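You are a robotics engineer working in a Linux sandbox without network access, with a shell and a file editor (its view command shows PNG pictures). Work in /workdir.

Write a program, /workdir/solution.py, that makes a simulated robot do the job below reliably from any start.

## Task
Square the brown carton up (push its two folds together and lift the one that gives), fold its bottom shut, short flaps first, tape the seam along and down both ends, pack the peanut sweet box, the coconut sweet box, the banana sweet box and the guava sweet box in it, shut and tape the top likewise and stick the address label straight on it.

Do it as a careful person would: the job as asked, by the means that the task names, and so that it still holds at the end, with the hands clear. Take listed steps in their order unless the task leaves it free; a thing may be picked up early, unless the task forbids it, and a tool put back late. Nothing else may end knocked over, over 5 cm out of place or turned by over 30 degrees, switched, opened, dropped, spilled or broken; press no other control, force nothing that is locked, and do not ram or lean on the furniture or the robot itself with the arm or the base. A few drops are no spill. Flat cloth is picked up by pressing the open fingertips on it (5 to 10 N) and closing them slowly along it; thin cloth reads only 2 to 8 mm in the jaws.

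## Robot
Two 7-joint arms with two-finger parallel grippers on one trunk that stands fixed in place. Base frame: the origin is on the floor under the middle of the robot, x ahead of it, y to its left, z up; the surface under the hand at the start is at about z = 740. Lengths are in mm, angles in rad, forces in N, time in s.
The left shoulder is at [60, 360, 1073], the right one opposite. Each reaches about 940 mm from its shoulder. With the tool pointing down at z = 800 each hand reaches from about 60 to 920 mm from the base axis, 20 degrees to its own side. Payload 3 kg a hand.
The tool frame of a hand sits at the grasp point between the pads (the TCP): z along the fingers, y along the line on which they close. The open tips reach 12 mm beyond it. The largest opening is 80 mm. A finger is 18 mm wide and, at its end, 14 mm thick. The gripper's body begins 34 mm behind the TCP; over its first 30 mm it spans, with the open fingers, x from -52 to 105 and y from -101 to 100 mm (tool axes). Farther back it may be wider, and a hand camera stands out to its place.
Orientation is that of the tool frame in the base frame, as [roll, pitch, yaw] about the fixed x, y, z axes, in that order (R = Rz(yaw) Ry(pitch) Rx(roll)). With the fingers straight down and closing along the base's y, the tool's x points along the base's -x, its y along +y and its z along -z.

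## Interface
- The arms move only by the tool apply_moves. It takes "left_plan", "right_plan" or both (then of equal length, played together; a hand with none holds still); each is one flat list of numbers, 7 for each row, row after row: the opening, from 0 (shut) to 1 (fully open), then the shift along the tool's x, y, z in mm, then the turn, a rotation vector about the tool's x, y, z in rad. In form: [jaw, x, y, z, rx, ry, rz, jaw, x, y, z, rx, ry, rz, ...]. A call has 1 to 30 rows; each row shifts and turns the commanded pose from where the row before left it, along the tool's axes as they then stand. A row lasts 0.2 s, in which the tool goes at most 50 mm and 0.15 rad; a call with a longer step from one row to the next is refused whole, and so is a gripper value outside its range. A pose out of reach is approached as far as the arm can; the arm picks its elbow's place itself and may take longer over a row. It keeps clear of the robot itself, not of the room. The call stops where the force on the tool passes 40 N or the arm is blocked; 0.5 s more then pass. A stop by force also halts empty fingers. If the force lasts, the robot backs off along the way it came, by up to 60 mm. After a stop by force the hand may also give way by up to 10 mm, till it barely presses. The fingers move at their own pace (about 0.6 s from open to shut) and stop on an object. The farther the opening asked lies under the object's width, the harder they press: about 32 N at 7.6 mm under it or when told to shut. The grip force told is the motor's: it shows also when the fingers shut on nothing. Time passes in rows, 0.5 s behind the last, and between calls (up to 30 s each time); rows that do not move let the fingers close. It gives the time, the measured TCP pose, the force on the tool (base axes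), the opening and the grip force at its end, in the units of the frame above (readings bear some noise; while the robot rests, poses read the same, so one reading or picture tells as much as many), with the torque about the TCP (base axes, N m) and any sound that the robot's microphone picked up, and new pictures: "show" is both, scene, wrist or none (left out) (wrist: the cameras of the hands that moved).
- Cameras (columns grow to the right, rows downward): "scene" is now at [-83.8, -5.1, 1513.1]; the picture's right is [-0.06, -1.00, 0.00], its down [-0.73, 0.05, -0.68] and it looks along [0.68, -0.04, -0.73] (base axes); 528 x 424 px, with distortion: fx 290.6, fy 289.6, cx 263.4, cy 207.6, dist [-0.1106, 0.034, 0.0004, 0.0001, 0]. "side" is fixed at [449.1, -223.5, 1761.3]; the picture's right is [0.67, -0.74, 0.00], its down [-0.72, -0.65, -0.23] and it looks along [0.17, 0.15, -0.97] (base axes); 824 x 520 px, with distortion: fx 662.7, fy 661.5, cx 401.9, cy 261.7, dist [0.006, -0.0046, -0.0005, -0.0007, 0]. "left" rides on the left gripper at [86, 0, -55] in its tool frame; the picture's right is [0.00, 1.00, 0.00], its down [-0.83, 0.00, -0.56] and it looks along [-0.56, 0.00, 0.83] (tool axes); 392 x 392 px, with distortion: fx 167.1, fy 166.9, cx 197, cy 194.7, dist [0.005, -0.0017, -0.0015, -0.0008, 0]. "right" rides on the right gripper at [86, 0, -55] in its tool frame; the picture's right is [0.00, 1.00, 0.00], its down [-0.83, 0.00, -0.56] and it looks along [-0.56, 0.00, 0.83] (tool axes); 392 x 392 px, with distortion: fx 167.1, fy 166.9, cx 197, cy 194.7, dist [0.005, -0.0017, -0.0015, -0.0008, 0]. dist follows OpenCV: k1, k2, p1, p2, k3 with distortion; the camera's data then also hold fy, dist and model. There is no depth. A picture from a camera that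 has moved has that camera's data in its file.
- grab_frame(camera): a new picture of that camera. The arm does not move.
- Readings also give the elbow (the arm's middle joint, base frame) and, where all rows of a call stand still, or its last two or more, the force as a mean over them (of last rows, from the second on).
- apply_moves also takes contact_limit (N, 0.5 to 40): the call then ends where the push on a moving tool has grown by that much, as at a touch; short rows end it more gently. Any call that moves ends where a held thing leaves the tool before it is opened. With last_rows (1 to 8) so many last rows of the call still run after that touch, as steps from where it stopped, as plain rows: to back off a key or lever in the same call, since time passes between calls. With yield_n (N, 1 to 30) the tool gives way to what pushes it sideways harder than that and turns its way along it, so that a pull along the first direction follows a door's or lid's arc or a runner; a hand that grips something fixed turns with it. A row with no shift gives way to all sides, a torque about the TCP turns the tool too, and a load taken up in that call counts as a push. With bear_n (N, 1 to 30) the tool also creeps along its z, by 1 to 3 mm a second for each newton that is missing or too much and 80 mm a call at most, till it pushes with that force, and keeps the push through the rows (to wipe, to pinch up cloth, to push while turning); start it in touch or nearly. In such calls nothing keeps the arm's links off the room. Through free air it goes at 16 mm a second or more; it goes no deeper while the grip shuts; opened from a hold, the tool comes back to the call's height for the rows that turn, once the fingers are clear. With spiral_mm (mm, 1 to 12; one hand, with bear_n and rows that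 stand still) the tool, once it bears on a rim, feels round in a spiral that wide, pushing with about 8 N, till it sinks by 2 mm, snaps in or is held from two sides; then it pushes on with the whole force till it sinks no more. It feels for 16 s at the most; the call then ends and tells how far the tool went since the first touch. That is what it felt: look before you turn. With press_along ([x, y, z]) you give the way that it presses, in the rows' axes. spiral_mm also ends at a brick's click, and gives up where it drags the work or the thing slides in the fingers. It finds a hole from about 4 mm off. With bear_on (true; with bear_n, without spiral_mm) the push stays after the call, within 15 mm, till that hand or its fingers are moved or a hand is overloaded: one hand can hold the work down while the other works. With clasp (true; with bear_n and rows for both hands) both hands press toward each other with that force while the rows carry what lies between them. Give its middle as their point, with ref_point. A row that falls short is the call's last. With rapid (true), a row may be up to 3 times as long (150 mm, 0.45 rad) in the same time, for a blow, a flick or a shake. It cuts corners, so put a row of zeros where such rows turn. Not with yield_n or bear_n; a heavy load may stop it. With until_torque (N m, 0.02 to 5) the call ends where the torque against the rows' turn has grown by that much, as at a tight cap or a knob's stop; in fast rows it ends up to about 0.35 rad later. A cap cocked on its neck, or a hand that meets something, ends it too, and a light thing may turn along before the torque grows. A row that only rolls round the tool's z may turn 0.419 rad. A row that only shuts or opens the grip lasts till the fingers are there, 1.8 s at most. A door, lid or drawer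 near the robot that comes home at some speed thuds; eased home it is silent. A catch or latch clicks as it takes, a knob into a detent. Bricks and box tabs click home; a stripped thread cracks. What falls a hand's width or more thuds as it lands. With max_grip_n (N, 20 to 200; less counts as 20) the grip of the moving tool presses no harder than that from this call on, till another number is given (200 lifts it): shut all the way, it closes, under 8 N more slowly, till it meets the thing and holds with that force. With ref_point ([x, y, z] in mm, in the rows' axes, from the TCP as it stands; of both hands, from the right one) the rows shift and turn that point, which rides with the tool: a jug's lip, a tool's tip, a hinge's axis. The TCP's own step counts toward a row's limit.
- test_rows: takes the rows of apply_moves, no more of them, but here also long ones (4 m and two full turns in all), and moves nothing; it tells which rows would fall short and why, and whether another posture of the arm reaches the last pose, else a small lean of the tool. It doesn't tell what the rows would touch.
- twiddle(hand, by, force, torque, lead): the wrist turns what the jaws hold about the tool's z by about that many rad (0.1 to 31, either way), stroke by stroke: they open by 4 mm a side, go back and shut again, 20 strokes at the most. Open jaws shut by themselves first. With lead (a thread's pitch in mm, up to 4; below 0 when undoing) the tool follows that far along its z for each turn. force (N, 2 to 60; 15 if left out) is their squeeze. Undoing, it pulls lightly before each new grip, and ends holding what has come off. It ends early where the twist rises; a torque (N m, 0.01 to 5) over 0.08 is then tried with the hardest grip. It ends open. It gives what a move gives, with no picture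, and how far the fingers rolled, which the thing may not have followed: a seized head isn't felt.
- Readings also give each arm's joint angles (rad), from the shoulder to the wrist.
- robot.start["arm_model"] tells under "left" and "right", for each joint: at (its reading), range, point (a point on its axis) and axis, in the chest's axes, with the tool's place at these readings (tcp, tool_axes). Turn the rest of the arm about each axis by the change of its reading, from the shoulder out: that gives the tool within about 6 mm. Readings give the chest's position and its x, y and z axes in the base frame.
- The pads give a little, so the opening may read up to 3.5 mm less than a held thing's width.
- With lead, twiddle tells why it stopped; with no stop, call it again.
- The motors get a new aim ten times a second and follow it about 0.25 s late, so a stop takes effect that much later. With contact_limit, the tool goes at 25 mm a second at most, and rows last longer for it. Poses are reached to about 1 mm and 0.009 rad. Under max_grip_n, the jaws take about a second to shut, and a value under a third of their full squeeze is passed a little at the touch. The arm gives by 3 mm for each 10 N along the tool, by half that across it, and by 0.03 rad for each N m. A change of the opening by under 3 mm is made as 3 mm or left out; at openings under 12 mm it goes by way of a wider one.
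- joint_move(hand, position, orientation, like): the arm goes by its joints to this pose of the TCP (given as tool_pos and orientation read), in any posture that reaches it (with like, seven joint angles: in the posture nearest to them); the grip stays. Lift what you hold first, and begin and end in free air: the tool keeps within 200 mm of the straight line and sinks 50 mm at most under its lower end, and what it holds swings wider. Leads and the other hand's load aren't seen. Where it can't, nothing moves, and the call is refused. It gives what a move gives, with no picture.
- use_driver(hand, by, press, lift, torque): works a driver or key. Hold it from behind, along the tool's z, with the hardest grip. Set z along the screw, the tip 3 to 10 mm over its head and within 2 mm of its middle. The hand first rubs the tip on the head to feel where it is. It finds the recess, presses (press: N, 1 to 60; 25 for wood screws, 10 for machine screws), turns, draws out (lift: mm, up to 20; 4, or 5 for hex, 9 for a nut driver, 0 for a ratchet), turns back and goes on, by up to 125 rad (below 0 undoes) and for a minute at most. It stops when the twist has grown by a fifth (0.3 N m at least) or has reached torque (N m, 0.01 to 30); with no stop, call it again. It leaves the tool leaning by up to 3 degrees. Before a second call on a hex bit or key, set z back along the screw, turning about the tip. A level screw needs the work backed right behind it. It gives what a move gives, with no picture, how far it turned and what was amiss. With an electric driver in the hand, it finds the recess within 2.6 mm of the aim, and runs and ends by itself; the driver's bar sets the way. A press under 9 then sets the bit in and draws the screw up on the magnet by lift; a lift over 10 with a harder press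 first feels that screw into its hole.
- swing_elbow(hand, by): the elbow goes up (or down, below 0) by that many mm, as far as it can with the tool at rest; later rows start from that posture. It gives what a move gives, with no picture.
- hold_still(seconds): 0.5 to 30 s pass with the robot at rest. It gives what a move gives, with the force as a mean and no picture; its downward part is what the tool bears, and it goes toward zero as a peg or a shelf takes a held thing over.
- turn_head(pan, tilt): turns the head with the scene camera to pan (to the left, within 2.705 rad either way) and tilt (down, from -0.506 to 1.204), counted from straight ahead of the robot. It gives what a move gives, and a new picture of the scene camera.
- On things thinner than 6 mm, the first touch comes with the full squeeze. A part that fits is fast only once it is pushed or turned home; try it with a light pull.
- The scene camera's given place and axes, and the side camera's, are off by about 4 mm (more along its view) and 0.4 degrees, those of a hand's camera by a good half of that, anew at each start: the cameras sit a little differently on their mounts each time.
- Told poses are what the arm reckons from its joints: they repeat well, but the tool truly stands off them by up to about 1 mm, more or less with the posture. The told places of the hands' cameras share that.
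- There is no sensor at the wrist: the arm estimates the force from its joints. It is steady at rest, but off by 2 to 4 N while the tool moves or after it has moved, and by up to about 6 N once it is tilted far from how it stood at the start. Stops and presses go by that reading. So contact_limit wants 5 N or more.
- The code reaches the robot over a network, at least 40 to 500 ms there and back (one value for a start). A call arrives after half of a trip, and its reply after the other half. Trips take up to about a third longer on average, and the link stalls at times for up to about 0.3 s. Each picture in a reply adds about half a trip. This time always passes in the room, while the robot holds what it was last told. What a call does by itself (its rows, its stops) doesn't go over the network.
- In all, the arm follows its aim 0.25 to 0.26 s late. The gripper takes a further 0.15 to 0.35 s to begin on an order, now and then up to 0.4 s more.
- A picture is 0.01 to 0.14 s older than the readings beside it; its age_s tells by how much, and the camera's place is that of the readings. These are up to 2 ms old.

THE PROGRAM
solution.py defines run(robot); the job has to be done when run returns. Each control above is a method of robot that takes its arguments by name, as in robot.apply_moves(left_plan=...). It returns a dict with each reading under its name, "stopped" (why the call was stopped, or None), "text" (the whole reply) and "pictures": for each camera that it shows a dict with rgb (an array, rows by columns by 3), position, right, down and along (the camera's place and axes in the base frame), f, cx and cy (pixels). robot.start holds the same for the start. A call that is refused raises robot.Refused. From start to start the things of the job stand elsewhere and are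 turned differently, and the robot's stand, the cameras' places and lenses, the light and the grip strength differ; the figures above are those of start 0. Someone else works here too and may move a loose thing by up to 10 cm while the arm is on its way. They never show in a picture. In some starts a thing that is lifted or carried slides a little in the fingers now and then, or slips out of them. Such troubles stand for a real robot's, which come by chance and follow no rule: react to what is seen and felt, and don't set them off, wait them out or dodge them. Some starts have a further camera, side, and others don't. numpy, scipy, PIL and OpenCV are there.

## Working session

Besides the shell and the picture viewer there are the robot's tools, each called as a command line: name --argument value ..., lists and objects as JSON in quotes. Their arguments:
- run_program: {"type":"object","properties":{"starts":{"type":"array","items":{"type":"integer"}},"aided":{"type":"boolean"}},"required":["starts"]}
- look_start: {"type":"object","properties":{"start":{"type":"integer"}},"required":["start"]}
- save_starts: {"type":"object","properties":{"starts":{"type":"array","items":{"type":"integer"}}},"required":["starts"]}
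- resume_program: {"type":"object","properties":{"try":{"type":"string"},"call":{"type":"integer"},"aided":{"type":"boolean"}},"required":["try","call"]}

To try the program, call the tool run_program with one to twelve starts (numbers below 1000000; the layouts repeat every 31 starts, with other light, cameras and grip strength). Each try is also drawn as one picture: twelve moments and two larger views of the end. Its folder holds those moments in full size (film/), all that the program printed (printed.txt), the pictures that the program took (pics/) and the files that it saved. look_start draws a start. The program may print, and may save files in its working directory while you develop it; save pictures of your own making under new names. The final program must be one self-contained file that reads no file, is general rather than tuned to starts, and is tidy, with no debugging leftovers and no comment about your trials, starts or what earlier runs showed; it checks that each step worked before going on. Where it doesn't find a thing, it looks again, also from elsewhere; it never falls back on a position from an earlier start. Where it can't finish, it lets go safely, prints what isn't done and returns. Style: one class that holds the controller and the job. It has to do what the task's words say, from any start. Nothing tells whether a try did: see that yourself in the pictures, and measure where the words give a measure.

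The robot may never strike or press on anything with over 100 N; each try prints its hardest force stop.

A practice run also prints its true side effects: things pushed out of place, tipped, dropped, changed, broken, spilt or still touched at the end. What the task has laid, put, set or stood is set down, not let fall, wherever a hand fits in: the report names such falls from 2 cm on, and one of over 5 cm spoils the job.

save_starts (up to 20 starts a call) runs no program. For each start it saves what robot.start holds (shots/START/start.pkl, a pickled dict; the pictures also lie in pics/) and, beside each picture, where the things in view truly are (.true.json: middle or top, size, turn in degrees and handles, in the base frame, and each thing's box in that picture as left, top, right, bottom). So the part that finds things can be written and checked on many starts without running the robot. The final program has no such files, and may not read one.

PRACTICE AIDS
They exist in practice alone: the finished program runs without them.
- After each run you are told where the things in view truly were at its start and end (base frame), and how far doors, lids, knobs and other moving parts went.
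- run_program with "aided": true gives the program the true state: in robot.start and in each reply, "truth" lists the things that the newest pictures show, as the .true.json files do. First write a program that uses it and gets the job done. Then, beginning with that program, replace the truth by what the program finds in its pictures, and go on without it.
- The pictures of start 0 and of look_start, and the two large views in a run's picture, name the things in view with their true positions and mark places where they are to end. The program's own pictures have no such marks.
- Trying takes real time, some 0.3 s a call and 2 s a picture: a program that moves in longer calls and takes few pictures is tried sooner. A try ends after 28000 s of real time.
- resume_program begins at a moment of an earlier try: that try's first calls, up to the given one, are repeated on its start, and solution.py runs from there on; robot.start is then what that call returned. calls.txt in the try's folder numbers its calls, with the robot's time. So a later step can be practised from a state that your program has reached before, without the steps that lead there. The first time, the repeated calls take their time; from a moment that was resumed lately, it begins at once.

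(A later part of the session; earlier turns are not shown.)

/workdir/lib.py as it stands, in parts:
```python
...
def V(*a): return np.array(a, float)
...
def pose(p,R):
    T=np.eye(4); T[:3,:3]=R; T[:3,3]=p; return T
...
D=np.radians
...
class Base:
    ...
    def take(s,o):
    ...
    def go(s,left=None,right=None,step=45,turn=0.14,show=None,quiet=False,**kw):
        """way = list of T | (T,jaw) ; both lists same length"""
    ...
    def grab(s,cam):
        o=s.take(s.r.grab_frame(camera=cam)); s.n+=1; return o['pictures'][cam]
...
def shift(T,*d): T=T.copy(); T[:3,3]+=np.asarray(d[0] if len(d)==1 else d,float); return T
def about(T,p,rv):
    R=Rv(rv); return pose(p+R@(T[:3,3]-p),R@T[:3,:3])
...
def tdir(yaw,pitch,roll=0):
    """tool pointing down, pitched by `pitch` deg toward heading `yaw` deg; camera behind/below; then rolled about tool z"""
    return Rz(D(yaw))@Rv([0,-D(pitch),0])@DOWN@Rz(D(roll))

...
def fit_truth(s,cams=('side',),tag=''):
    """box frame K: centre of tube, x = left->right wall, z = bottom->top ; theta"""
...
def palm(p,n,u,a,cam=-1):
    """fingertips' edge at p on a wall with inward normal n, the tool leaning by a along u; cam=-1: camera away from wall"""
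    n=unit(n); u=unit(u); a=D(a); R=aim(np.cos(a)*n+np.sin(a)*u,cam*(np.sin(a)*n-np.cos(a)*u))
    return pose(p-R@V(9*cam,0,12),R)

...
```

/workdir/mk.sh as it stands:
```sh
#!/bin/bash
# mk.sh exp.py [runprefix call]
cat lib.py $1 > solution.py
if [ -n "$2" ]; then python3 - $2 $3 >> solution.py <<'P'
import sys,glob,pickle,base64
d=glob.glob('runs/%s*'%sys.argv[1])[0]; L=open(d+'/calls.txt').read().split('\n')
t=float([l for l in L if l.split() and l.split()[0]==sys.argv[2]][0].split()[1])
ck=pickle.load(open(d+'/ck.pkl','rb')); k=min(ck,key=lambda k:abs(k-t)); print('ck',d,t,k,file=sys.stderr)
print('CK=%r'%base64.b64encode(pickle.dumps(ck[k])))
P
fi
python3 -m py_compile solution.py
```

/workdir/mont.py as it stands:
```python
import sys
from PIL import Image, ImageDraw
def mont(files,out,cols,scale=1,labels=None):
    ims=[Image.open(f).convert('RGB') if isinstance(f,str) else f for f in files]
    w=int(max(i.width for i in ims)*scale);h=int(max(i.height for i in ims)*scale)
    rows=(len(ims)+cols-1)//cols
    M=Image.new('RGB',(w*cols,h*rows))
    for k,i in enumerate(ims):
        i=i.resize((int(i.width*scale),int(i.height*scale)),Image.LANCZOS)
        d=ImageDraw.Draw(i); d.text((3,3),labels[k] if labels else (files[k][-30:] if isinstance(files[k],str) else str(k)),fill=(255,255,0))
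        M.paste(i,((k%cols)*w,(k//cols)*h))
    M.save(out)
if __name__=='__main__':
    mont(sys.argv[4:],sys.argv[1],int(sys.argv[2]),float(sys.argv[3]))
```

```bash
cd /workdir && cat exp/e18.py && echo ------ && cat exp/e20.py && echo ------ && cat exp/e21.py && echo ------ && cat exp/e22.py && echo ------ && cat exp/e23.py && ls runs && cat runs/028_start22/calls.txt
```

```text
def run(robot):
    s=Base(robot); q=dict(quiet=True)
    C=pose([556,-105,740],Rz(D(-90.4)))
    P=lambda *a:(C@V(*a,1))[:3]
    def L(x,pitch=0,z=1):
        R=tdir(-90.4,pitch); return pose(P(x,0,z+max(0,18*np.sin(D(pitch))))-R@V(-9,0,12),R)
    A=V(-9,-40,12); B=V(-9,40,12)
    def hook(x,z,tilt=15,pt=A):
        R=Rv(-D(tilt)*C[:3,0])@tdir(89.6-45,0); y=20 if pt is A else 20-56
        return pose(P(x,y,z)-R@pt,R)
    print(handpts(hook(255,4))[:,2].min(),np.linalg.inv(C)@hook(255,4)@V(*B,1))
    s.go(left=[(L(-115,0,100),.75),L(-115,0,20)],right=[hook(267,100),hook(267,25)],**q)
    s.go(left=L(-115),right=hook(267,4),step=8,**q)
    s.go(left=L(-91,0,.5),right=hook(241,4),step=3)
    sh=lambda t:np.interp(t,[25,65],[0,127])
    b=lambda t:np.interp(t,[10,25,40],[28,4,1])/2
    def arc(t): return hook(105+150*np.cos(D(t))+3.5*np.sin(D(t))-b(t)+sh(t),max(4,150*np.sin(D(t))-5))
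    def left(t):
        p=np.interp(t,[35,65],[0,22]); T=L(-105,p); pts=(handpts(T)-C[:3,3])@C[:3,:3]; pts=pts[pts[:,2]<150]; a=D(t)
        pen=((pts[:,0]+105)*np.sin(a)-(pts[:,2]-3.5)*np.cos(a)+3.5).max()/np.sin(a)
        return L(-105-(max(0,pen) if t>45 else 0)+b(t)+sh(t),p)
    s.go(right=[arc(5),arc(10)],step=2,**q); fit_truth(s,tag='10')
    s.go(left=[left(t) for t in(15,20,25)],right=[arc(t) for t in(15,20,25)],step=4,**q)
    ths=np.arange(30,86,5)
    s.go(left=[left(t) for t in ths],right=[arc(t) for t in ths],step=10,**q); fit_truth(s,tag='85')
    x=(np.linalg.inv(C)@s.cmd['right']@V(*B,1))[0]
    s.go(right=[hook(x,154,6,B),hook(x,154,-4,B)],step=3,turn=.05,**q); fit_truth(s,tag='pressed')
    s.go(left=[shift(s.cmd['left'],0,15,0),shift(s.cmd['left'],0,60,60),shift(s.cmd['left'],0,160,150)],**q)
    x0=x-150*np.cos(D(85))
    top=lambda t,lead=0,dz=-3:hook(x0+150*np.cos(D(t))-lead,7+150*np.sin(D(t))+dz,-4,B)
    for tm,hold in((128,0),(128,0),(128,8),(128,25),(140,0)):
        s.go(right=[top(t,np.interp(t,[90,105],[0,4]),np.interp(t,[100,tm],[-3,-1])) for t in np.linspace(90,tm,8)],step=16,**q)
        if hold: s.take(robot.hold_still(seconds=hold))
        fit_truth(s,tag=tm)
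        s.go(right=[top(t,0,0) for t in np.linspace(tm,88,8)]+[top(88,0,20)],step=16,**q); K,th=fit_truth(s,tag='rest')
        if th>86 or th<70: break
        c=(np.linalg.inv(C)@K)[0,3]-75*np.cos(D(th)); x0=c+50
        s.go(right=[top(th,0,10),top(th,0,-2)],step=5,**q)
    s.go(right=top(th,0,60),**q)
------

def run(robot):
    s=Base(robot); q=dict(quiet=True)
    C=pose([556,-105,740],Rz(D(-90.4)))
    P=lambda *a:(C@V(*a,1))[:3]
    def L(x,pitch=0,z=1):
        R=tdir(-90.4,pitch); return pose(P(x,0,z+max(0,18*np.sin(D(pitch))))-R@V(-9,0,12),R)
    A=V(-9,-40,12); B=V(-9,40,12)
    def hook(x,z,tilt=15,pt=A):
        R=Rv(-D(tilt)*C[:3,0])@tdir(89.6-45,0); y=20 if pt is A else 20-56
        return pose(P(x,y,z)-R@pt,R)
    sh=lambda t:np.interp(t,[25,65],[0,127])
    b=lambda t:np.interp(t,[10,25,40],[28,2,0])/2
    def arc(t): return hook(105+150*np.cos(D(t))+3.5*np.sin(D(t))-b(t)+sh(t),max(4,150*np.sin(D(t))-5))
    def left(t):
        p=np.interp(t,[35,65],[0,22]); T=L(-105,p); pts=(handpts(T)-C[:3,3])@C[:3,:3]; pts=pts[pts[:,2]<150]; a=D(t)
        pen=((pts[:,0]+105)*np.sin(a)-(pts[:,2]-3.5)*np.cos(a)+3.5).max()/np.sin(a)
        return L(-105-(max(0,pen) if t>45 else 0)+b(t)+sh(t),p,np.interp(t,[15,25],[1,3]))
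    s.go(left=[left(t) for t in(15,20,25)],right=[arc(t) for t in(15,20,25)],step=4,**q)
    ths=np.arange(30,86,5)
    s.go(left=[left(t) for t in ths],right=[arc(t) for t in ths],step=10,**q); fit_truth(s,tag='85')
    x=(np.linalg.inv(C)@s.cmd['right']@V(*B,1))[0]
    s.go(right=[hook(x,154,6,B),hook(x,154,-4,B)],step=3,turn=.05,**q); fit_truth(s,tag='pressed')
    s.go(left=[shift(s.cmd['left'],0,15,0),shift(s.cmd['left'],0,60,60),shift(s.cmd['left'],0,160,150)],**q)
    x0=x-150*np.cos(D(85))
    top=lambda t,lead=0,dz=-3:hook(x0+150*np.cos(D(t))-lead,7+150*np.sin(D(t))+dz,-4,B)
    for tm,hold in((128,0),(128,0),(128,8),(128,25),(140,0)):
        s.go(right=[top(t,np.interp(t,[90,105],[0,4]),np.interp(t,[100,tm],[-3,-1])) for t in np.linspace(90,tm,8)],step=16,**q)
        if hold: s.take(robot.hold_still(seconds=hold))
        fit_truth(s,tag=tm)
        s.go(right=[top(t,0,0) for t in np.linspace(tm,88,8)]+[top(88,0,20)],step=16,**q); K,th=fit_truth(s,tag='rest')
        if th>86 or th<70: break
        c=(np.linalg.inv(C)@K)[0,3]-75*np.cos(D(th)); x0=c+50
        s.go(right=[top(th,0,10),top(th,0,-2)],step=5,**q)
    s.go(right=top(th,0,60),**q)
------

def run(robot):
    s=Base(robot); q=dict(quiet=True)
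    C=pose([556,-105,740],Rz(D(-90.4)))
    P=lambda *a:(C@V(*a,1))[:3]
    def L(x,pitch=0,z=1):
        R=tdir(-90.4,pitch); return pose(P(x,0,z+max(0,18*np.sin(D(pitch))))-R@V(-9,0,12),R)
    A=V(-9,-40,12); B=V(-9,40,12)
    def hook(x,z,tilt=15,pt=A):
        R=Rv(-D(tilt)*C[:3,0])@tdir(89.6-45,0); y=20 if pt is A else 20-56
        return pose(P(x,y,z)-R@pt,R)
    sh=lambda t:np.interp(t,[25,65],[0,127])
    b=lambda t:np.interp(t,[10,25,40],[28,2,0])/2
    def arc(t): return hook(105+150*np.cos(D(t))+3.5*np.sin(D(t))-b(t)+sh(t),max(4,150*np.sin(D(t))-5))
    def left(t):
        p=np.interp(t,[35,65],[0,22]); T=L(-105,p); pts=(handpts(T)-C[:3,3])@C[:3,:3]; pts=pts[pts[:,2]<150]; a=D(t)
        pen=((pts[:,0]+105)*np.sin(a)-(pts[:,2]-3.5)*np.cos(a)+3.5).max()/np.sin(a)
        return L(-105-(max(0,pen) if t>45 else 0)+b(t)+sh(t),p,np.interp(t,[15,25],[1,3]))
    s.go(left=[left(t) for t in(90,95)],right=[arc(t) for t in(90,95)],step=10,**q); fit_truth(s,tag='95')
    x=(np.linalg.inv(C)@s.cmd['right']@V(*B,1))[0]
    s.go(right=[hook(x,151.5,8,B)],step=3,turn=.05,**q); fit_truth(s,tag='pressed')
    s.go(left=[shift(s.cmd['left'],0,15,0),shift(s.cmd['left'],0,60,60),shift(s.cmd['left'],0,160,150)],**q)
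    s.go(right=hook(x,152,-4,B),turn=.07,**q); fit_truth(s,tag='alone')
    x0=x-150*np.cos(D(92))
    top=lambda t,lead=0,dz=-3:hook(x0+150*np.cos(D(t))-lead,7+150*np.sin(D(t))+dz,-4,B)
    for tm,hold in((128,0),(128,0),(128,8),(128,25),(140,0)):
        s.go(right=[top(t,np.interp(t,[90,105],[0,4]),np.interp(t,[100,tm],[-5,-1])) for t in np.linspace(92,tm,8)],step=16,**q)
        if hold: s.take(robot.hold_still(seconds=hold))
        fit_truth(s,tag=tm)
        s.go(right=[top(t,0,0) for t in np.linspace(tm,88,8)]+[top(88,0,20)],step=16,**q); K,th=fit_truth(s,tag='rest')
        if th>86 or th<70: break
        c=(np.linalg.inv(C)@K)[0,3]-75*np.cos(D(th)); x0=c+50
        s.go(right=[top(th,0,10),top(th,0,-4)],step=5,**q)
    s.go(right=top(th,0,60),**q)
------

def run(robot):
    s=Base(robot); q=dict(quiet=True)
    C=pose([556,-105,740],Rz(D(-90.4)))
    P=lambda *a:(C@V(*a,1))[:3]
    def L(x,pitch=0,z=1):
        R=tdir(-90.4,pitch); return pose(P(x,0,z+max(0,18*np.sin(D(pitch))))-R@V(-9,0,12),R)
    A=V(-9,-40,12); B=V(-9,40,12)
    def hook(x,z,tilt=15,pt=A):
        R=Rv(-D(tilt)*C[:3,0])@tdir(89.6-45,0); y=20 if pt is A else 20-56
        return pose(P(x,y,z)-R@pt,R)
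    sh=lambda t:np.interp(t,[25,65],[0,127])
    b=lambda t:np.interp(t,[10,25,40],[28,2,0])/2
    def arc(t): return hook(105+150*np.cos(D(t))+3.5*np.sin(D(t))-b(t)+sh(t),max(4,150*np.sin(D(t))-5))
    def left(t):
        p=np.interp(t,[35,65],[0,22]); T=L(-105,p); pts=(handpts(T)-C[:3,3])@C[:3,:3]; pts=pts[pts[:,2]<150]; a=D(t)
        pen=((pts[:,0]+105)*np.sin(a)-(pts[:,2]-3.5)*np.cos(a)+3.5).max()/np.sin(a)
        return L(-105-(max(0,pen) if t>45 else 0)+b(t)+sh(t),p,np.interp(t,[15,25],[1,3]))
    x=(np.linalg.inv(C)@s.cmd['right']@V(*B,1))[0]; x0=x-150*np.cos(D(128))+4
    top=lambda t,lead=0,dz=-3:hook(x0+150*np.cos(D(t))-lead,7+150*np.sin(D(t))+dz,-4,B)
    s.take(robot.hold_still(seconds=20)); fit_truth(s,tag='held')
    s.go(right=[top(t,0,0) for t in np.linspace(128,88,8)]+[top(88,0,40)],step=16,**q); K,th=fit_truth(s,tag='rest')
    s.take(robot.hold_still(seconds=10)); fit_truth(s,tag='later')
------

def run(robot):
    s=Base(robot); sg={'left':1,'right':-1}
    s.go(left=pose([480,200,1020],tdir(-30,0)),right=pose([480,-400,1020],tdir(30,0)))
    first=True; texts=[]
    for a in(40,50):
     for u in(10,25,40,55):
      line=''
      for cx,cy in((430,-230),(550,-230),(650,-230),(550,-330),(650,-130)):
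        c=V(cx,cy,845)
        for h in H:
            G=palm(c+V(0,sg[h]*104,0),V(0,-sg[h],0),V(np.sin(D(u)),0,-np.cos(D(u))),a,-1)
            Ts=[shift(G,0,sg[h]*40,100),G]+[shift(about(G,c,[0,D(t),0]),0,0,np.interp(t,[0,15,45,70,90],[0,40,65,60,22])) for t in range(15,91,15)]
            o=robot.test_rows(**{h+'_plan':rowsof(s.cmd[h],Ts)})
            if first: print({k:v for k,v in o.items()}); first=False
            qs,w=s.arm[h].follow(dense([s.cmd[h]]+Ts),s.last[h+'_joint angles'])
            bad='short' in o['text'] and 'no row' not in o['text'].lower()
            line+=('.' if bad else '#')+('x' if w>.01 else 'o'); texts.append(f"{a} {u} {cx} {cy} {h} {o['text']}")
        line+=' '
      print(a,u,line)
    open('texts.txt','w').write('\n'.join(texts))
003_start2
004_start2
005_start22
006_start22
007_start22
008_start22
009_start22
010_start22
011_start0
012_start22
013_start22
014_start22
015_start22
016_start22
017_start22
018_start22
019_start22
020_start22
021_start22
022_start22
023_start22
024_start22
025_start22
026_start22
027_start22
028_start22
029_start22
1 3.4 s apply_moves
2 4.6 s apply_moves
3 7.0 s apply_moves
4 9.6 s apply_moves
5 9.7 s grab_frame
6 12.8 s apply_moves
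7 18.2 s apply_moves
8 18.2 s grab_frame
9 19.7 s apply_moves
10 19.8 s grab_frame
11 21.1 s apply_moves
12 21.1 s grab_frame
13 23.0 s apply_moves
14 24.2 s apply_moves
15 24.2 s grab_frame
16 26.5 s apply_moves
17 26.6 s grab_frame
18 47.2 s hold_still
19 47.3 s grab_frame
20 50.2 s apply_moves
21 50.3 s grab_frame
22 60.9 s hold_still
23 61.0 s grab_frame
```

View /workdir/start0/pics/000_scene.png

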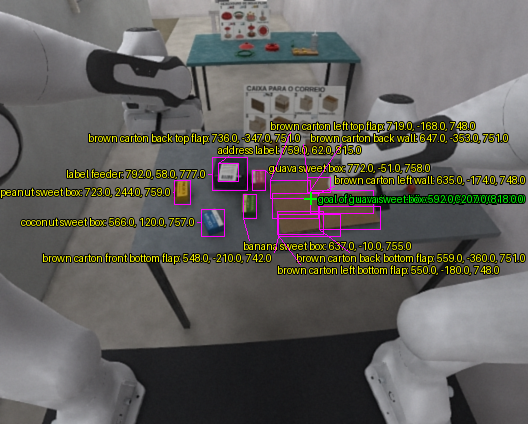

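```bash
cd /workdir && ls runs/028_start22 runs/028_start22/film runs/028_start22/pics | head -80
```

```text
runs/028_start22:
calls.txt
ck.pkl
film
film.png
pics
printed.txt
solution.py

runs/028_start22/film:
00_18s.png
01_18s.png
02_24s.png
03_24s.png
04_24s.png
05_47s.png
06_47s.png
07_61s.png
08_61s.png
09_61s.png
10_61s.png
11_61s.png

runs/028_start22/pics:
024_side.json
024_side.png
027_side.json
027_side.png
029_side.json
029_side.png
032_side.json
032_side.png
```

View /workdir/runs/028_start22/pics/032_side.png

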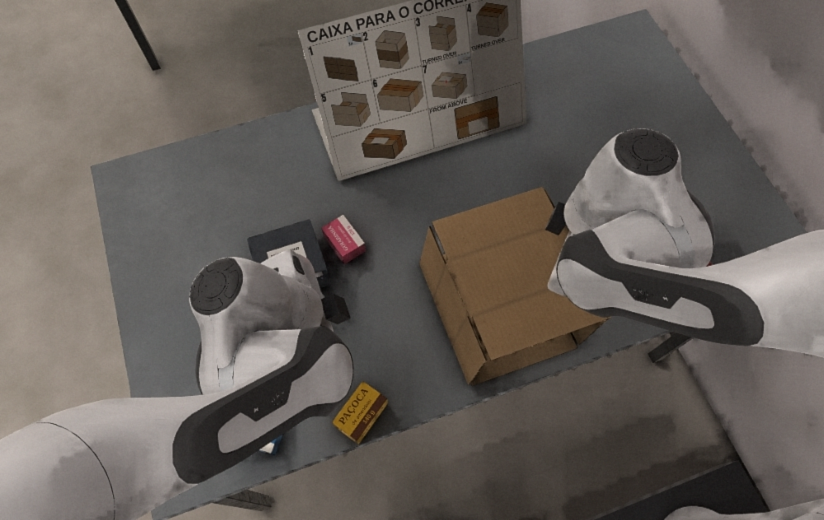

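```bash
cd /workdir && cat > exp/e24.py <<'E'

def run(robot):
    s=Base(robot); q=dict(quiet=True); sg={'left':1,'right':-1}
    s.go(left=(pose([480,150,1020],tdir(-30,0)),.25),right=(pose([480,-400,1020],tdir(30,0)),.25))
    K,th=fit_truth(s,tag='start'); c=K[:3,3]; ex=K[:3,0]; ez=K[:3,2]
    u=D(35); U=np.sin(u)*ez-np.cos(u)*V(0,0,1); m=c+V(0,0,10)+ex*10/np.tan(D(th))
    G=lambda h,d:palm(m-sg[h]*ex*d,sg[h]*ex,U,40,-1)
    s.go(**{h:[shift(G(h,140),0,0,110),G(h,135),G(h,118)] for h in H})
    s.go(**{h:G(h,104) for h in H},step=3); fit_truth(s,tag='clasp')
    path=lambda h,t,d=104:shift(about(G(h,d),m,-ex*D(t)),0,0,np.interp(t,[0,15,45,70,90],[0,40,65,65,60]))
    s.go(**{h:[path(h,t) for t in range(5,46,5)] for h in H},step=15); fit_truth(s,tag='45')
    s.go(**{h:[path(h,t) for t in range(50,91,5)] for h in H},step=15); K,th=fit_truth(s,tag='90')
    dz=740+127-K[2,3]
    s.go(**{h:shift(s.cmd[h],0,0,dz) for h in H},step=6); K,th=fit_truth(s,tag='down')
    s.go(**{h:shift(s.cmd[h],-sg[h]*ex*20) for h in H},step=5); K,th=fit_truth(s,tag='free')
    s.go(**{h:shift(s.cmd[h],-sg[h]*ex*30+V(0,0,100)) for h in H}); K,th=fit_truth(s,cams=('side','scene'),tag='end')
E
./mk.sh exp/e24.py 028 23 && python3 dry.py 22
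```

```text
  #1 t=0 l p=[ 480.  150. 1020.] err=[-0.  0. -0.] rot=0.0 F=[0. 0. 0.] gap=80.0 g=0.1 q=[-0.55 -0.31  0.98  2.39  0.32  0.95 -0.3 ]
  #1 t=0 r p=[ 480. -400. 1020.] err=[ 0. -0.  0.] rot=0.0 F=[0. 0. 0.] gap=80.0 g=0.0 q=[-0.09 -0.31 -0.    2.55 -0.    0.91 -0.62]
   UNREACHABLE left 0.018 [-0.035  1.04   0.724  2.082 -0.326 -0.556 -1.373]ck runs/028_start22 61.0 60.9
```

```bash
cd /workdir && grep -E "^40 (25|40) 550 -230" runs/029_start22/texts.txt; grep -m3 short runs/029_start22/texts.txt; cat runs/029_start22/printed.txt | tail -12; sed -i 's/u=D(35)/u=D(25)/' exp/e24.py; ./mk.sh exp/e24.py 028 23 && python3 dry.py 22
```

```text
40 25 550 -230 left every row is in reach
40 25 550 -230 right every row is in reach
40 40 550 -230 left every row is in reach
40 40 550 -230 right every row is in reach
40 55 430 -230 left left hand would fall short: row 2, 3 (row 2: joint 5 at its end (1 is at the shoulder); short by 92.0 mm and 0.0 rad; another posture of the arm reaches the last pose)
40 55 550 -330 left left hand would fall short: row 2 (row 2: joint 5 at its end (1 is at the shoulder); short by 14.0 mm and 0.0 rad; another posture of the arm reaches the last pose)
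50 10 650 -230 left left hand would fall short: row 7, 8 (row 7: the arm is stretched; short by 7.0 mm and 0.14 rad; no clear posture reaches the last pose from here; it does with the tool turned by [0.175, -0.279, 0.401] rad about the base axes)
  #1 t=63 l p=[ 480.2  200.2 1019.2] err=[ 0.2  0.2 -0.8] rot=0.3 F=[-0.6  0.2 -2.6] gap=60.1 g=0.0 q=[-0.61 -0.39  0.94  2.45  0.38  0.96 -0.45]
  #1 t=63 r p=[ 480.5 -399.8 1019. ] err=[ 0.5  0.2 -1. ] rot=0.2 F=[ 0.6  1.  -1.7] gap=80.0 g=0.1 q=[-0.09 -0.31 -0.    2.55 -0.    0.9  -0.62]
{'stopped': None, 'text': 'every row is in reach', 'every row is in reach': '', 'pictures': {}}
40 10 #o#o #o#o #o#o #o#o #o#o 
40 25 #o#o #o#o #o#o #o#o #o#o 
40 40 #x#o #x#o #o#o #x#o #o#o 
40 55 .x#o #x#o #x#x .x#o #x#o 
50 10 #o#o #o#o .x.x #o#o .x#o 
50 25 #o#o #o#o .x#o #o#o #o#o 
50 40 #x#o #x#o #o#o #o#o #o#o 
50 55 .x#x .x#o #x#x #x#o #o#o 
  #1 t=0 l p=[ 480.  150. 1020.] err=[-0.  0. -0.] rot=0.0 F=[0. 0. 0.] gap=80.0 g=0.1 q=[-0.55 -0.31  0.98  2.39  0.32  0.95 -0.3 ]
  #1 t=0 r p=[ 480. -400. 1020.] err=[ 0. -0.  0.] rot=0.0 F=[0. 0. 0.] gap=80.0 g=0.0 q=[-0.09 -0.31 -0.    2.55 -0.    0.91 -0.62]
  #2 t=0 l p=[ 554.7 -101.7  829.5] err=[-0.  0.  0.] rot=0.0 F=[0. 0. 0.] gap=80.0 g=0.1 q=[-0.17  1.09  0.9   2.09 -0.13 -0.37 -1.52]
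  #2 t=0 r p=[ 553.  -367.7  829. ] err=[ 0. -0. -0.] rot=0.0 F=[0. 0. 0.] gap=80.0 g=0.0 q=[ 0.25  0.46 -0.52  2.33  1.5   1.16 -3.21]
  #3 t=0 l p=[ 554.6 -115.7  829.5] err=[-0.  0.  0.] rot=0.0 F=[0. 0. 0.] gap=80.0 g=0.1 q=[-0.13  1.1   0.89  2.06 -0.11 -0.37 -1.52]
  #3 t=0 r p=[ 553.1 -353.7  829. ] err=[ 0. -0. -0.] rot=0.0 F=[0. 0. 0.] gap=80.0 g=0.0 q=[ 0.26  0.44 -0.5   2.34  1.52  1.14 -3.21]
  #4 t=0 l p=[ 555.2 -115.7  894.5] err=[-0.  0.  0.] rot=0.0 F=[0. 0. 0.] gap=80.0 g=0.1 q=[-0.29  1.02  1.07  1.89  0.17  0.45 -1.16]
  #4 t=0 r p=[ 553.7 -353.7  894. ] err=[ 0. -0.  0.] rot=0.0 F=[0. 0. 0.] gap=80.0 g=0.0 q=[ 0.29  0.47 -0.58  2.07  0.97  1.49 -2.24]
  #5 t=0 l p=[ 555.7 -115.7  889.1] err=[-0.  0. -0.] rot=0.0 F=[0. 0. 0.] gap=80.0 g=0.1 q=[-0.22  1.23  1.01  1.53  0.38  1.06 -0.78]
  #5 t=0 r p=[ 554.2 -353.7  888.6] err=[-0. -0.  0.] rot=0.0 F=[0. 0. 0.] gap=80.0 g=0.0 q=[ 0.15  0.83 -0.52  1.63  0.89  2.07 -1.64]
  #6 t=0 l p=[ 555.7 -115.7  937.6] err=[0. 0. 0.] rot=0.0 F=[0. 0. 0.] gap=80.0 g=0.1 q=[-0.25  1.14  1.04  1.57  0.42  1.08 -0.74]
  #6 t=0 r p=[ 554.2 -353.7  937.1] err=[0. 0. 0.] rot=0.0 F=[0. 0. 0.] gap=80.0 g=0.0 q=[ 0.16  0.73 -0.54  1.65  0.87  2.12 -1.59]
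  #7 t=0 l p=[555.8 -95.7 937.6] err=[0. 0. 0.] rot=0.0 F=[0. 0. 0.] gap=80.0 g=0.1 q=[-0.3   1.12  1.04  1.61  0.42  1.09 -0.75]
  #7 t=0 r p=[ 554.1 -373.7  937.1] err=[0. 0. 0.] rot=0.0 F=[0. 0. 0.] gap=80.0 g=0.0 q=[ 0.13  0.75 -0.55  1.62  0.85  2.15 -1.61]
  #8 t=0 l p=[ 556.   -65.7 1037.7] err=[0. 0. 0.] rot=0.0 F=[0. 0. 0.] gap=80.0 g=0.1 q=[-0.43  0.96  1.15  1.68  0.48  1.17 -0.67]
  #8 t=0 r p=[ 553.9 -403.7 1037. ] err=[0. 0. 0.] rot=0.0 F=[0. 0. 0.] gap=80.0 g=0.0 q=[ 0.09  0.63 -0.59  1.55  0.82  2.3  -1.51]ck runs/028_start22 61.0 60.9
```

resume_program --try "028_start22" --call 23 --aided true

```text
start 22: the program ran to its end; ended at 79 s after 16 calls; force stops 0; side effects: none; picture: runs/030_start22/film.png
truly, at the start (base frame, mm): brown carton middle [556.0, -105.0, 742.0], turned -90.0 degrees; peanut sweet box middle [448.0, 73.0, 759.0], turned -55.0 degrees; brown carton inside top [512.0, -105.0, 818.0], turned -90.0 degrees; coconut sweet box middle [478.0, 246.0, 757.0], turned -126.0 degrees; banana sweet box middle [556.0, 143.0, 755.0], turned -169.0 degrees; guava sweet box middle [770.0, 1.0, 758.0], turned 15.0 degrees; address label middle [713.0, 110.0, 815.0], turned -90.0 degrees; brown carton back top flap middle [644.0, -256.0, 751.0], turned to 0.0 degrees (shut 90.0, open 0.0); brown carton back wall middle [555.0, -255.0, 751.0], turned to 178.0 degrees (shut 90.0, open 0.0); label feeder middle [746.0, 110.0, 777.0], turned -90.0 degrees; brown carton back bottom flap middle [466.0, -255.0, 751.0], turned to 0.0 degrees (shut 90.0, open 0.0); brown carton front top flap middle [645.0, -106.0, 742.0], turned to 0.0 degrees (shut 90.0, open 0.0); brown carton left top flap middle [641.0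, -76.0, 748.0], turned to 0.0 degrees (shut 90.0, open 0.0); brown carton left wall middle [556.0, -75.0, 748.0], turned to 2.0 degrees (shut 90.0, open 0.0); brown carton front bottom flap middle [467.0, -105.0, 742.0], turned to 0.0 degrees (shut 90.0, open 0.0); red tape gun middle [614.0, -566.0, 769.0], turned 10.0 degrees
truly, at the end (base frame, mm): brown carton middle [543.0, -196.0, 742.0], turned -97.0 degrees; peanut sweet box middle [448.0, 73.0, 759.0], turned -55.0 degrees; coconut sweet box middle [478.0, 246.0, 757.0], turned -126.0 degrees; banana sweet box middle [556.0, 143.0, 755.0], turned -169.0 degrees; guava sweet box middle [770.0, 1.0, 758.0], turned 15.0 degrees; address label middle [713.0, 110.0, 815.0], turned -90.0 degrees; brown carton left wall middle [553.0, -109.0, 817.0], turned to 75.5 degrees (shut 90.0, open 0.0); brown carton back wall middle [538.0, -233.0, 891.0], turned to 104.5 degrees (shut 90.0, open 0.0); brown carton back top flap middle [627.0, -243.0, 891.0], turned to 0.1 degrees (shut 90.0, open 0.0); brown carton right wall middle [528.0, -321.0, 816.0], turned to 75.5 degrees (shut 90.0, open 0.0); brown carton left bottom flap middle [468.0, -99.0, 817.0], turned to -0.0 degrees (shut 90.0, open 0.0); brown carton left top flap middle [637.0, -118.0, 817.0], turned to 0.0 degrees (shut 90.0, open 0.0); brown carton right top flap middle [613.0, -331.0, 816.0], turned to -0.0 degrees (shut 90.0, open 0.0); brown carton back bottom flap middle [450.0, -223.0, 891.0], turned to 0.0 degrees (shut 90.0, open 0.0); brown carton right bottom flap middle [444.0, -311.0, 816.0], turned to -0.0 degrees (shut 90.0, open 0.0); red tape gun middle [614.0, -566.0, 769.0], turned 10.0 degrees
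truly, parts that move: brown carton back top flap turns from 90 (shut) to 0 (open) degrees: 0 at the start, 0 to 0.1 on the way, 0.1 at the end; brown carton back wall turns from 90 (shut) to 0 (open) degrees: 178 at the start, 95.3 to 178 on the way, 104.5 at the end; brown carton back bottom flap turns from 90 (shut) to 0 (open) degrees: 0 at the start, 0 to 0 on the way, 0 at the end; brown carton front top flap turns from 90 (shut) to 0 (open) degrees: 0 at the start, 0 to 0.2 on the way, 0.2 at the end; brown carton left top flap turns from 90 (shut) to 0 (open) degrees: 0 at the start, 0 to 0 on the way, 0 at the end; brown carton left wall turns from 90 (shut) to 0 (open) degrees: 2 at the start, 2 to 84.7 on the way, 75.5 at the end; brown carton front bottom flap turns from 90 (shut) to 0 (open) degrees: 0 at the start, 0 to 0.3 on the way, 0.3 at the end; brown carton right wall turns from 90 (shut) to 0 (open) degrees: 84.7 at the start, 63 to 84.7 on the way, 75.5 at the end
[ 0.6 -1.3 -0.3] rot=0.2 F=[-1.  -2.9 -2.1] gap=20.3 g=0.0 q=[ 0.24  0.44 -0.48  2.34  1.52  1.13 -3.21]
 == clasp c=[ 561. -236.  835.] x=[ 0.06 -0.98  0.17] z=[ 1.    0.06 -0.  ] th=71.8 kB=0 fB=0 ft=0 lB=-0 lt=0 rB=0 rt=0 Fl [2.5 2.7 0.5] Fr [-1.  -2.9 -2.1]
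  #6 t=71 l p=[ 555.7 -115.9  894. ] err=[ 0.4 -0.1 -0.4] rot=0.2 F=[ 1.4  0.9 -1. ] gap=19.9 g=0.1 q=[-0.29  1.02  1.06  1.89  0.17  0.44 -1.16]
  #6 t=71 r p=[ 553.6 -354.4  893.9] err=[-0.2 -0.6 -0.2] rot=0.3 F=[-1.1 -1.4 -1.6] gap=20.3 g=0.0 q=[ 0.26  0.46 -0.54  2.07  0.95  1.48 -2.22]
 == 45 c=[ 542. -219.  832.] x=[-0.09 -0.98  0.15] z=[ 1.   -0.09 -0.  ] th=67.8 kB=0 kt=0 ft=0 lB=-0 lt=0 rB=0 rt=0 Fl [ 1.4  0.9 -1. ] Fr [-1.1 -1.4 -1.6]
  #8 t=74 l p=[ 557.2 -114.8  889.6] err=[1.4 1.  0.6] rot=0.3 F=[3.  0.3 5.5] gap=19.5 g=0.1 q=[-0.23  1.23  1.02  1.53  0.37  1.05 -0.78]
  #8 t=74 r p=[ 554.3 -355.5  888.8] err=[ 0.  -1.7  0.1] rot=0.5 F=[-1.3 -3.   0.6] gap=20.7 g=0.1 q=[ 0.13  0.83 -0.5   1.62  0.88  2.08 -1.63]
 == 90 c=[ 534. -218.  837.] x=[-0.1  -0.97  0.2 ] z=[ 0.99 -0.1   0.  ] th=63.0 kB=0 kt=0 lB=-0 lt=0 rB=0 rt=0 Fl [3.  0.3 5.5] Fr [-1.3 -3.   0.6]
  #10 t=76 l p=[ 556.  -114.8  917.6] err=[ 0.2  1.  -1.8] rot=0.3 F=[ 1.7 -2.1 -1.7] gap=20.3 g=0.5 q=[-0.25  1.18  1.04  1.56  0.38  1.06 -0.75]
  #10 t=76 r p=[ 554.5 -355.3  918.3] err=[ 0.2 -1.5 -0.8] rot=0.3 F=[-1.6 -0.6 -0.9] gap=20.3 g=0.0 q=[ 0.14  0.76 -0.51  1.64  0.87  2.1  -1.6 ]
 == down c=[ 538. -227.  845.] x=[-0.11 -0.97  0.22] z=[ 0.99 -0.11  0.04] th=71.8 kB=0 kt=0 ft=0 lB=-0 lt=0 rB=0 rt=0 Fl [ 1.7 -2.1 -1.7] Fr [-1.6 -0.6 -0.9]
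  #12 t=77 l p=[555.5 -96.  917.7] err=[-0.4 -0.2 -1.7] rot=0.3 F=[ 0.8 -3.3  1. ] gap=19.9 g=0.1 q=[-0.3   1.17  1.04  1.61  0.39  1.07 -0.76]
  #12 t=77 r p=[ 554.4 -374.   918.3] err=[ 0.2 -0.2 -0.8] rot=0.3 F=[-1.1  0.5  0. ] gap=20.3 g=0.0 q=[ 0.1   0.78 -0.51  1.62  0.84  2.12 -1.62]
 == free c=[ 540. -215.  817.] x=[-0.11 -0.99  0.  ] z=[ 0.99 -0.11  0.  ] th=75.5 kB=0 kt=0 ft=0 lB=-0 lt=0 rB=-0 rt=-0 Fl [ 0.8 -3.3  1. ] Fr [-1.1  0.5  0. ]
  #14 t=78 l p=[ 555.2  -66.2 1018. ] err=[-0.9 -0.4 -1.5] rot=0.2 F=[ 0.1 -2.6 -0.6] gap=19.9 g=0.1 q=[-0.44  1.    1.16  1.69  0.44  1.14 -0.68]
  #14 t=78 r p=[ 554.5 -404.5 1017.9] err=[ 0.5 -0.7 -1.1] rot=0.3 F=[-1.6  1.6 -1.2] gap=20.3 g=0.0 q=[ 0.08  0.66 -0.57  1.56  0.81  2.28 -1.54]
 == end c=[ 541. -215.  817.] x=[-0.11 -0.99  0.  ] z=[ 0.99 -0.11  0.  ] th=75.5 kB=0 kt=0 lB=-0 lt=0 rB=-0 rt=-0 Fl [ 0.1 -2.6 -0.6] Fr [-1.6  1.6 -1.2]
```

```bash
cd /workdir && head -12 runs/030_start22/printed.txt; ls runs/030_start22/pics; python3 mont.py v/a.png 2 0.8 $(ls runs/030_start22/pics/*side.png | sed -n '2,5p')
```

```text
  #1 t=63 l p=[ 479.4  149.7 1019. ] err=[-0.6 -0.3 -1. ] rot=0.1 F=[-0.4  0.3 -2.5] gap=19.9 g=0.0 q=[-0.51 -0.29  0.95  2.4   0.3   0.94 -0.28]
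  #1 t=63 r p=[ 480.1 -400.  1019.5] err=[ 0.1  0.  -0.5] rot=0.2 F=[ 0.4  0.7 -1.6] gap=20.3 g=0.1 q=[-0.09 -0.31 -0.    2.55 -0.    0.91 -0.62]
 == start c=[ 554. -234.  819.] x=[-0.01 -1.   -0.  ] z=[ 1.   -0.01  0.  ] th=84.7 kB=0 kt=0 fB=0 lB=-0 rB=0 rt=0 Fl [-0.4  0.3 -2.5] Fr [ 0.4  0.7 -1.6]
  #3 t=67 l p=[ 555.1 -101.9  828.1] err=[ 0.3 -0.1 -1.3] rot=0.2 F=[ 1.1 -0.5 -0.6] gap=19.9 g=0.1 q=[-0.16  1.09  0.89  2.09 -0.14 -0.38 -1.51]
  #3 t=67 r p=[ 553.4 -367.9  828.4] err=[ 0.3 -0.1 -0.7] rot=0.2 F=[-2.4 -1.1 -2.4] gap=20.3 g=0.0 q=[ 0.22  0.45 -0.5   2.33  1.49  1.15 -3.22]
  #4 t=69 l p=[ 554.9 -114.9  828.2] err=[ 0.2  0.9 -1.2] rot=0.1 F=[2.5 2.7 0.5] gap=19.9 g=0.1 q=[-0.12  1.09  0.88  2.06 -0.13 -0.38 -1.5 ]
  #4 t=69 r p=[ 553.8 -355.1  828.8] err=[ 0.6 -1.3 -0.3] rot=0.2 F=[-1.  -2.9 -2.1] gap=20.3 g=0.0 q=[ 0.24  0.44 -0.48  2.34  1.52  1.13 -3.21]
 == clasp c=[ 561. -236.  835.] x=[ 0.06 -0.98  0.17] z=[ 1.    0.06 -0.  ] th=71.8 kB=0 fB=0 ft=0 lB=-0 lt=0 rB=0 rt=0 Fl [2.5 2.7 0.5] Fr [-1.  -2.9 -2.1]
  #6 t=71 l p=[ 555.7 -115.9  894. ] err=[ 0.4 -0.1 -0.4] rot=0.2 F=[ 1.4  0.9 -1. ] gap=19.9 g=0.1 q=[-0.29  1.02  1.06  1.89  0.17  0.44 -1.16]
  #6 t=71 r p=[ 553.6 -354.4  893.9] err=[-0.2 -0.6 -0.2] rot=0.3 F=[-1.1 -1.4 -1.6] gap=20.3 g=0.0 q=[ 0.26  0.46 -0.54  2.07  0.95  1.48 -2.22]
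 == 45 c=[ 542. -219.  832.] x=[-0.09 -0.98  0.15] z=[ 1.   -0.09 -0.  ] th=67.8 kB=0 kt=0 ft=0 lB=-0 lt=0 rB=0 rt=0 Fl [ 1.4  0.9 -1. ] Fr [-1.1 -1.4 -1.6]
  #8 t=74 l p=[ 557.2 -114.8  889.6] err=[1.4 1.  0.6] rot=0.3 F=[3.  0.3 5.5] gap=19.5 g=0.1 q=[-0.23  1.23  1.02  1.53  0.37  1.05 -0.78]
035_side.json
035_side.png
037_side.json
037_side.png
041_side.json
041_side.png
043_side.json
043_side.png
046_side.json
046_side.png
048_side.json
048_side.png
050_side.json
050_side.png
052_side.json
052_side.png
053_scene.json
053_scene.png
```

View /workdir/v/a.png

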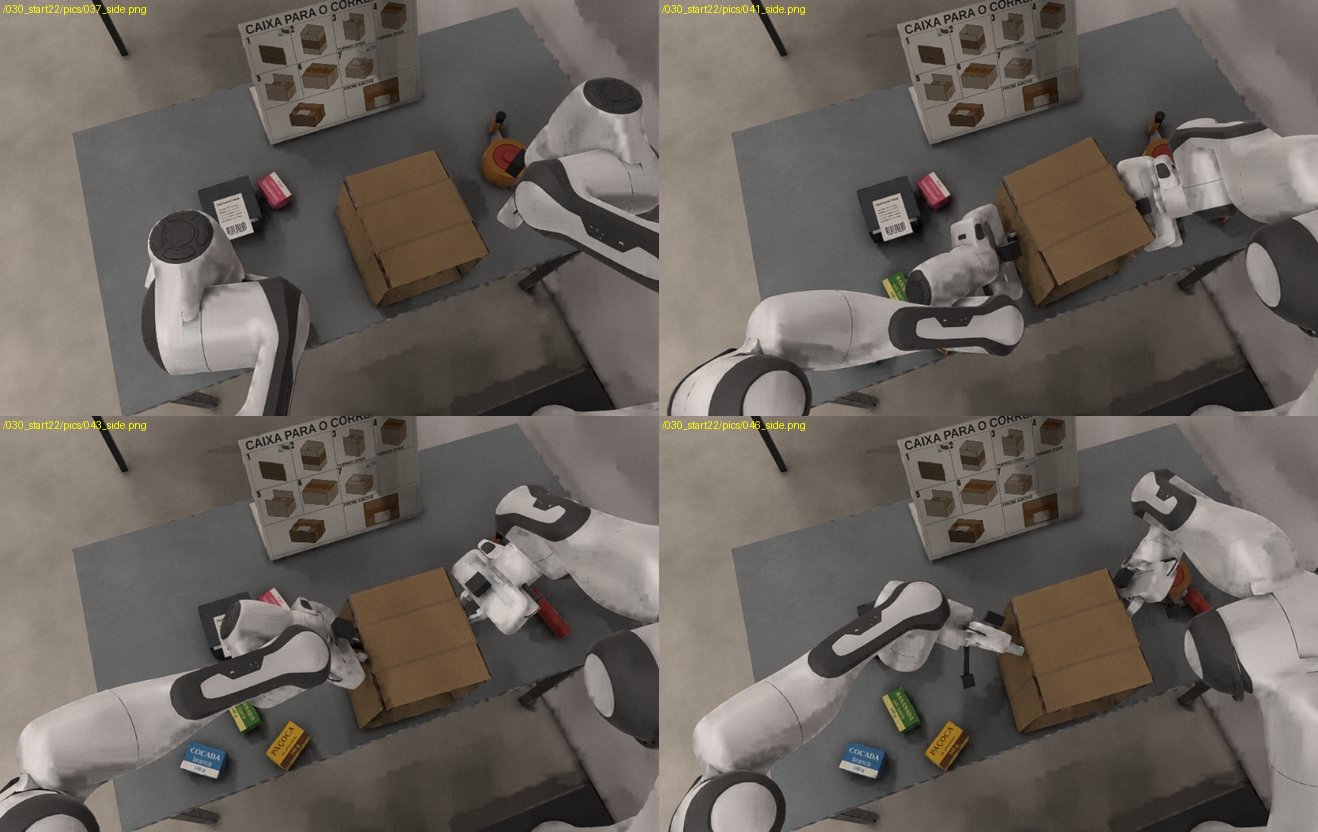

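```bash
cd /workdir && tail -17 runs/030_start22/calls.txt | head -8; cat > exp/e25.py <<'E'

def run(robot):
    s=Base(robot); q=dict(quiet=True); sg={'left':1,'right':-1}
    K,th=fit_truth(s,tag='start'); c=V(554,-234,819); ex=K[:3,0]; ez=K[:3,2]
    u=D(25); U=np.sin(u)*ez-np.cos(u)*V(0,0,1); m=c+V(0,0,10)+ex*10/np.tan(D(th))
    G=lambda h,d:palm(m-sg[h]*ex*d,sg[h]*ex,U,40,-1)
    for d in(112,109,107.5,106,104.5):
        s.go(**{h:G(h,d) for h in H},step=1.5,**q); fit_truth(s,tag=d)
    s.grab('left'); s.grab('right'); s.grab('scene')
    s.take(robot.hold_still(seconds=5)); fit_truth(s,tag='later')
E
./mk.sh exp/e25.py 030 26 && python3 dry.py 22
```

```text
23 61.0 s grab_frame
24 63.2 s apply_moves
25 63.3 s grab_frame
26 67.0 s apply_moves
27 68.6 s apply_moves
28 68.7 s grab_frame
29 71.1 s apply_moves
30 71.2 s grab_frameck runs/030_start22 67.0 67.0
```

resume_program --try "030_start22" --call 26 --aided true

```text
start 22: the program ran to its end; ended at 79 s after 16 calls; force stops 0; side effects: parcel right is still touched; parcel left is still touched; picture: runs/031_start22/film.png
truly, at the start (base frame, mm): brown carton middle [556.0, -105.0, 742.0], turned -90.0 degrees; peanut sweet box middle [448.0, 73.0, 759.0], turned -55.0 degrees; brown carton inside top [512.0, -105.0, 818.0], turned -90.0 degrees; coconut sweet box middle [478.0, 246.0, 757.0], turned -126.0 degrees; banana sweet box middle [556.0, 143.0, 755.0], turned -169.0 degrees; guava sweet box middle [770.0, 1.0, 758.0], turned 15.0 degrees; address label middle [713.0, 110.0, 815.0], turned -90.0 degrees; brown carton back top flap middle [644.0, -256.0, 751.0], turned to 0.0 degrees (shut 90.0, open 0.0); brown carton back wall middle [555.0, -255.0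, 751.0], turned to 178.0 degrees (shut 90.0, open 0.0); label feeder middle [746.0, 110.0, 777.0], turned -90.0 degrees; brown carton back bottom flap middle [466.0, -255.0, 751.0], turned to 0.0 degrees (shut 90.0, open 0.0); brown carton front top flap middle [645.0, -106.0, 742.0], turned to 0.0 degrees (shut 90.0, open 0.0); brown carton left top flap middle [641.0, -76.0, 748.0], turned to 0.0 degrees (shut 90.0, open 0.0); brown carton left wall middle [556.0, -75.0, 748.0], turned to 2.0 degrees (shut 90.0, open 0.0); brown carton front bottom flap middle [467.0, -105.0, 742.0], turned to 0.0 degrees (shut 90.0, open 0.0); red tape gun middle [614.0, -566.0, 769.0], turned 10.0 degrees
truly, at the end (base frame, mm): brown carton middle [561.0, -224.0, 759.0], turned -86.0 degrees; peanut sweet box middle [448.0, 73.0, 759.0], turned -55.0 degrees; coconut sweet box middle [478.0, 246.0, 757.0], turned -126.0 degrees; banana sweet box middle [556.0, 143.0, 755.0], turned -169.0 degrees; guava sweet box middle [770.0, 1.0, 758.0], turned 15.0 degrees; address label middle [713.0, 110.0, 815.0], turned -90.0 degrees; brown carton left wall middle [555.0, -131.0, 818.0], turned to 71.4 degrees (shut 90.0, open 0.0); brown carton right wall middle [569.0, -341.0, 851.0], turned to 71.4 degrees (shut 90.0, open 0.0); brown carton right bottom flap middle [485.0, -347.0, 851.0], turned to 0.0 degrees (shut 90.0, open 0.0); brown carton left top flap middle [640.0, -125.0, 818.0], turned to 0.0 degrees (shut 90.0, open 0.0); brown carton left bottom flap middle [470.0, -136.0, 818.0], turned to -0.0 degrees (shut 90.0, open 0.0); brown carton right top flap middle [654.0, -335.0, 851.0], turned to 0.0 degrees (shut 90.0, open 0.0); brown carton back wall middle [563.0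, -248.0, 910.0], turned to 108.6 degrees (shut 90.0, open 0.0); brown carton back bottom flap middle [474.0, -254.0, 910.0], turned to 0.0 degrees (shut 90.0, open 0.0); brown carton front top flap middle [650.0, -218.0, 759.0], turned to 0.1 degrees (shut 90.0, open 0.0); brown carton front bottom flap middle [473.0, -230.0, 759.0], turned to 0.3 degrees (shut 90.0, open 0.0)
truly, parts that move: brown carton back top flap turns from 90 (shut) to 0 (open) degrees: 0 at the start, 0 to 0 on the way, 0 at the end; brown carton back wall turns from 90 (shut) to 0 (open) degrees: 178 at the start, 95.3 to 178 on the way, 108.6 at the end; brown carton back bottom flap turns from 90 (shut) to 0 (open) degrees: 0 at the start, 0 to 0 on the way, 0 at the end; brown carton front top flap turns from 90 (shut) to 0 (open) degrees: 0 at the start, 0 to 0.1 on the way, 0.1 at the end; brown carton left top flap turns from 90 (shut) to 0 (open) degrees: 0 at the start, 0 to 0 on the way, 0 at the end; brown carton left wall turns from 90 (shut) to 0 (open) degrees: 2 at the start, 2 to 84.7 on the way, 71.4 at the end; brown carton front bottom flap turns from 90 (shut) to 0 (open) degrees: 0 at the start, 0 to 0.3 on the way, 0.3 at the end; brown carton right wall turns from 90 (shut) to 0 (open) degrees: 84.7 at the start, 71.4 to 84.7 on the way, 71.4 at the end
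 == start c=[ 554. -234.  819.] x=[-0.01 -1.   -0.  ] z=[ 1.   -0.01 -0.  ] th=84.7 kB=0 kt=0 ft=0 lB=-0 lt=0 rB=0 rt=0 Fl [ 1.1 -0.5 -0.6] Fr [-2.4 -1.1 -2.4]
 == 112 c=[ 554. -234.  819.] x=[-0.01 -1.   -0.  ] z=[ 1.   -0.01  0.  ] th=84.7 kB=0 kt=0 fB=0 lB=-0 lt=0 rB=0 rt=0 Fl [ 2.   0.3 -0.8] Fr [-1.2 -0.8 -1.6]
 == 109 c=[ 554. -234.  819.] x=[-0.01 -1.    0.  ] z=[ 1.   -0.01 -0.  ] th=84.2 kB=0 kt=0 ft=0 lB=-0 lt=0 rB=0 rt=0 Fl [1.1 2.8 0.2] Fr [-0.4 -1.2 -1.4]
 == 107.5 c=[ 559. -234.  819.] x=[ 0.04 -1.    0.  ] z=[ 1.    0.04 -0.  ] th=84.2 kB=0 kt=0 ft=0 lB=-0 lt=0 rB=0 rt=0 Fl [1.3 4.5 0.1] Fr [-0.2 -3.1 -1.2]
 == 106 c=[ 560. -235.  829.] x=[ 0.05 -0.99  0.11] z=[ 1.    0.05 -0.  ] th=76.9 kB=0 fB=0 ft=0 lB=-0 lt=0 rB=0 rt=0 Fl [ 2.1  5.1 -0.2] Fr [-0.4 -2.6 -1.3]
 == 104.5 c=[ 562. -236.  835.] x=[ 0.07 -0.98  0.16] z=[ 1.    0.07 -0.  ] th=71.4 kB=0 fB=0 ft=0 lB=-0 lt=0 rB=0 rt=0 Fl [1.6 3.6 0.3] Fr [-0.1 -2.1 -1.3]
 == later c=[ 562. -236.  835.] x=[ 0.07 -0.98  0.16] z=[1.   0.07 0.  ] th=71.4 kB=0 fB=0 ft=0 lB=-0 lt=0 rB=0 rt=0 Fl [1.5 3.3 0.1] Fr [-0.1 -2.1 -1.3]
```

```bash
cd /workdir && ls runs/031_start22/pics; python3 mont.py v/a.png 3 1.3 runs/031_start22/pics/*left.png runs/031_start22/pics/*right.png runs/031_start22/pics/*scene.png
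```

```text
040_side.json
040_side.png
042_side.json
042_side.png
044_side.json
044_side.png
046_side.json
046_side.png
048_side.json
048_side.png
051_side.json
051_side.png
052_left.json
052_left.png
053_right.json
053_right.png
054_scene.json
054_scene.png
057_side.json
057_side.png
```

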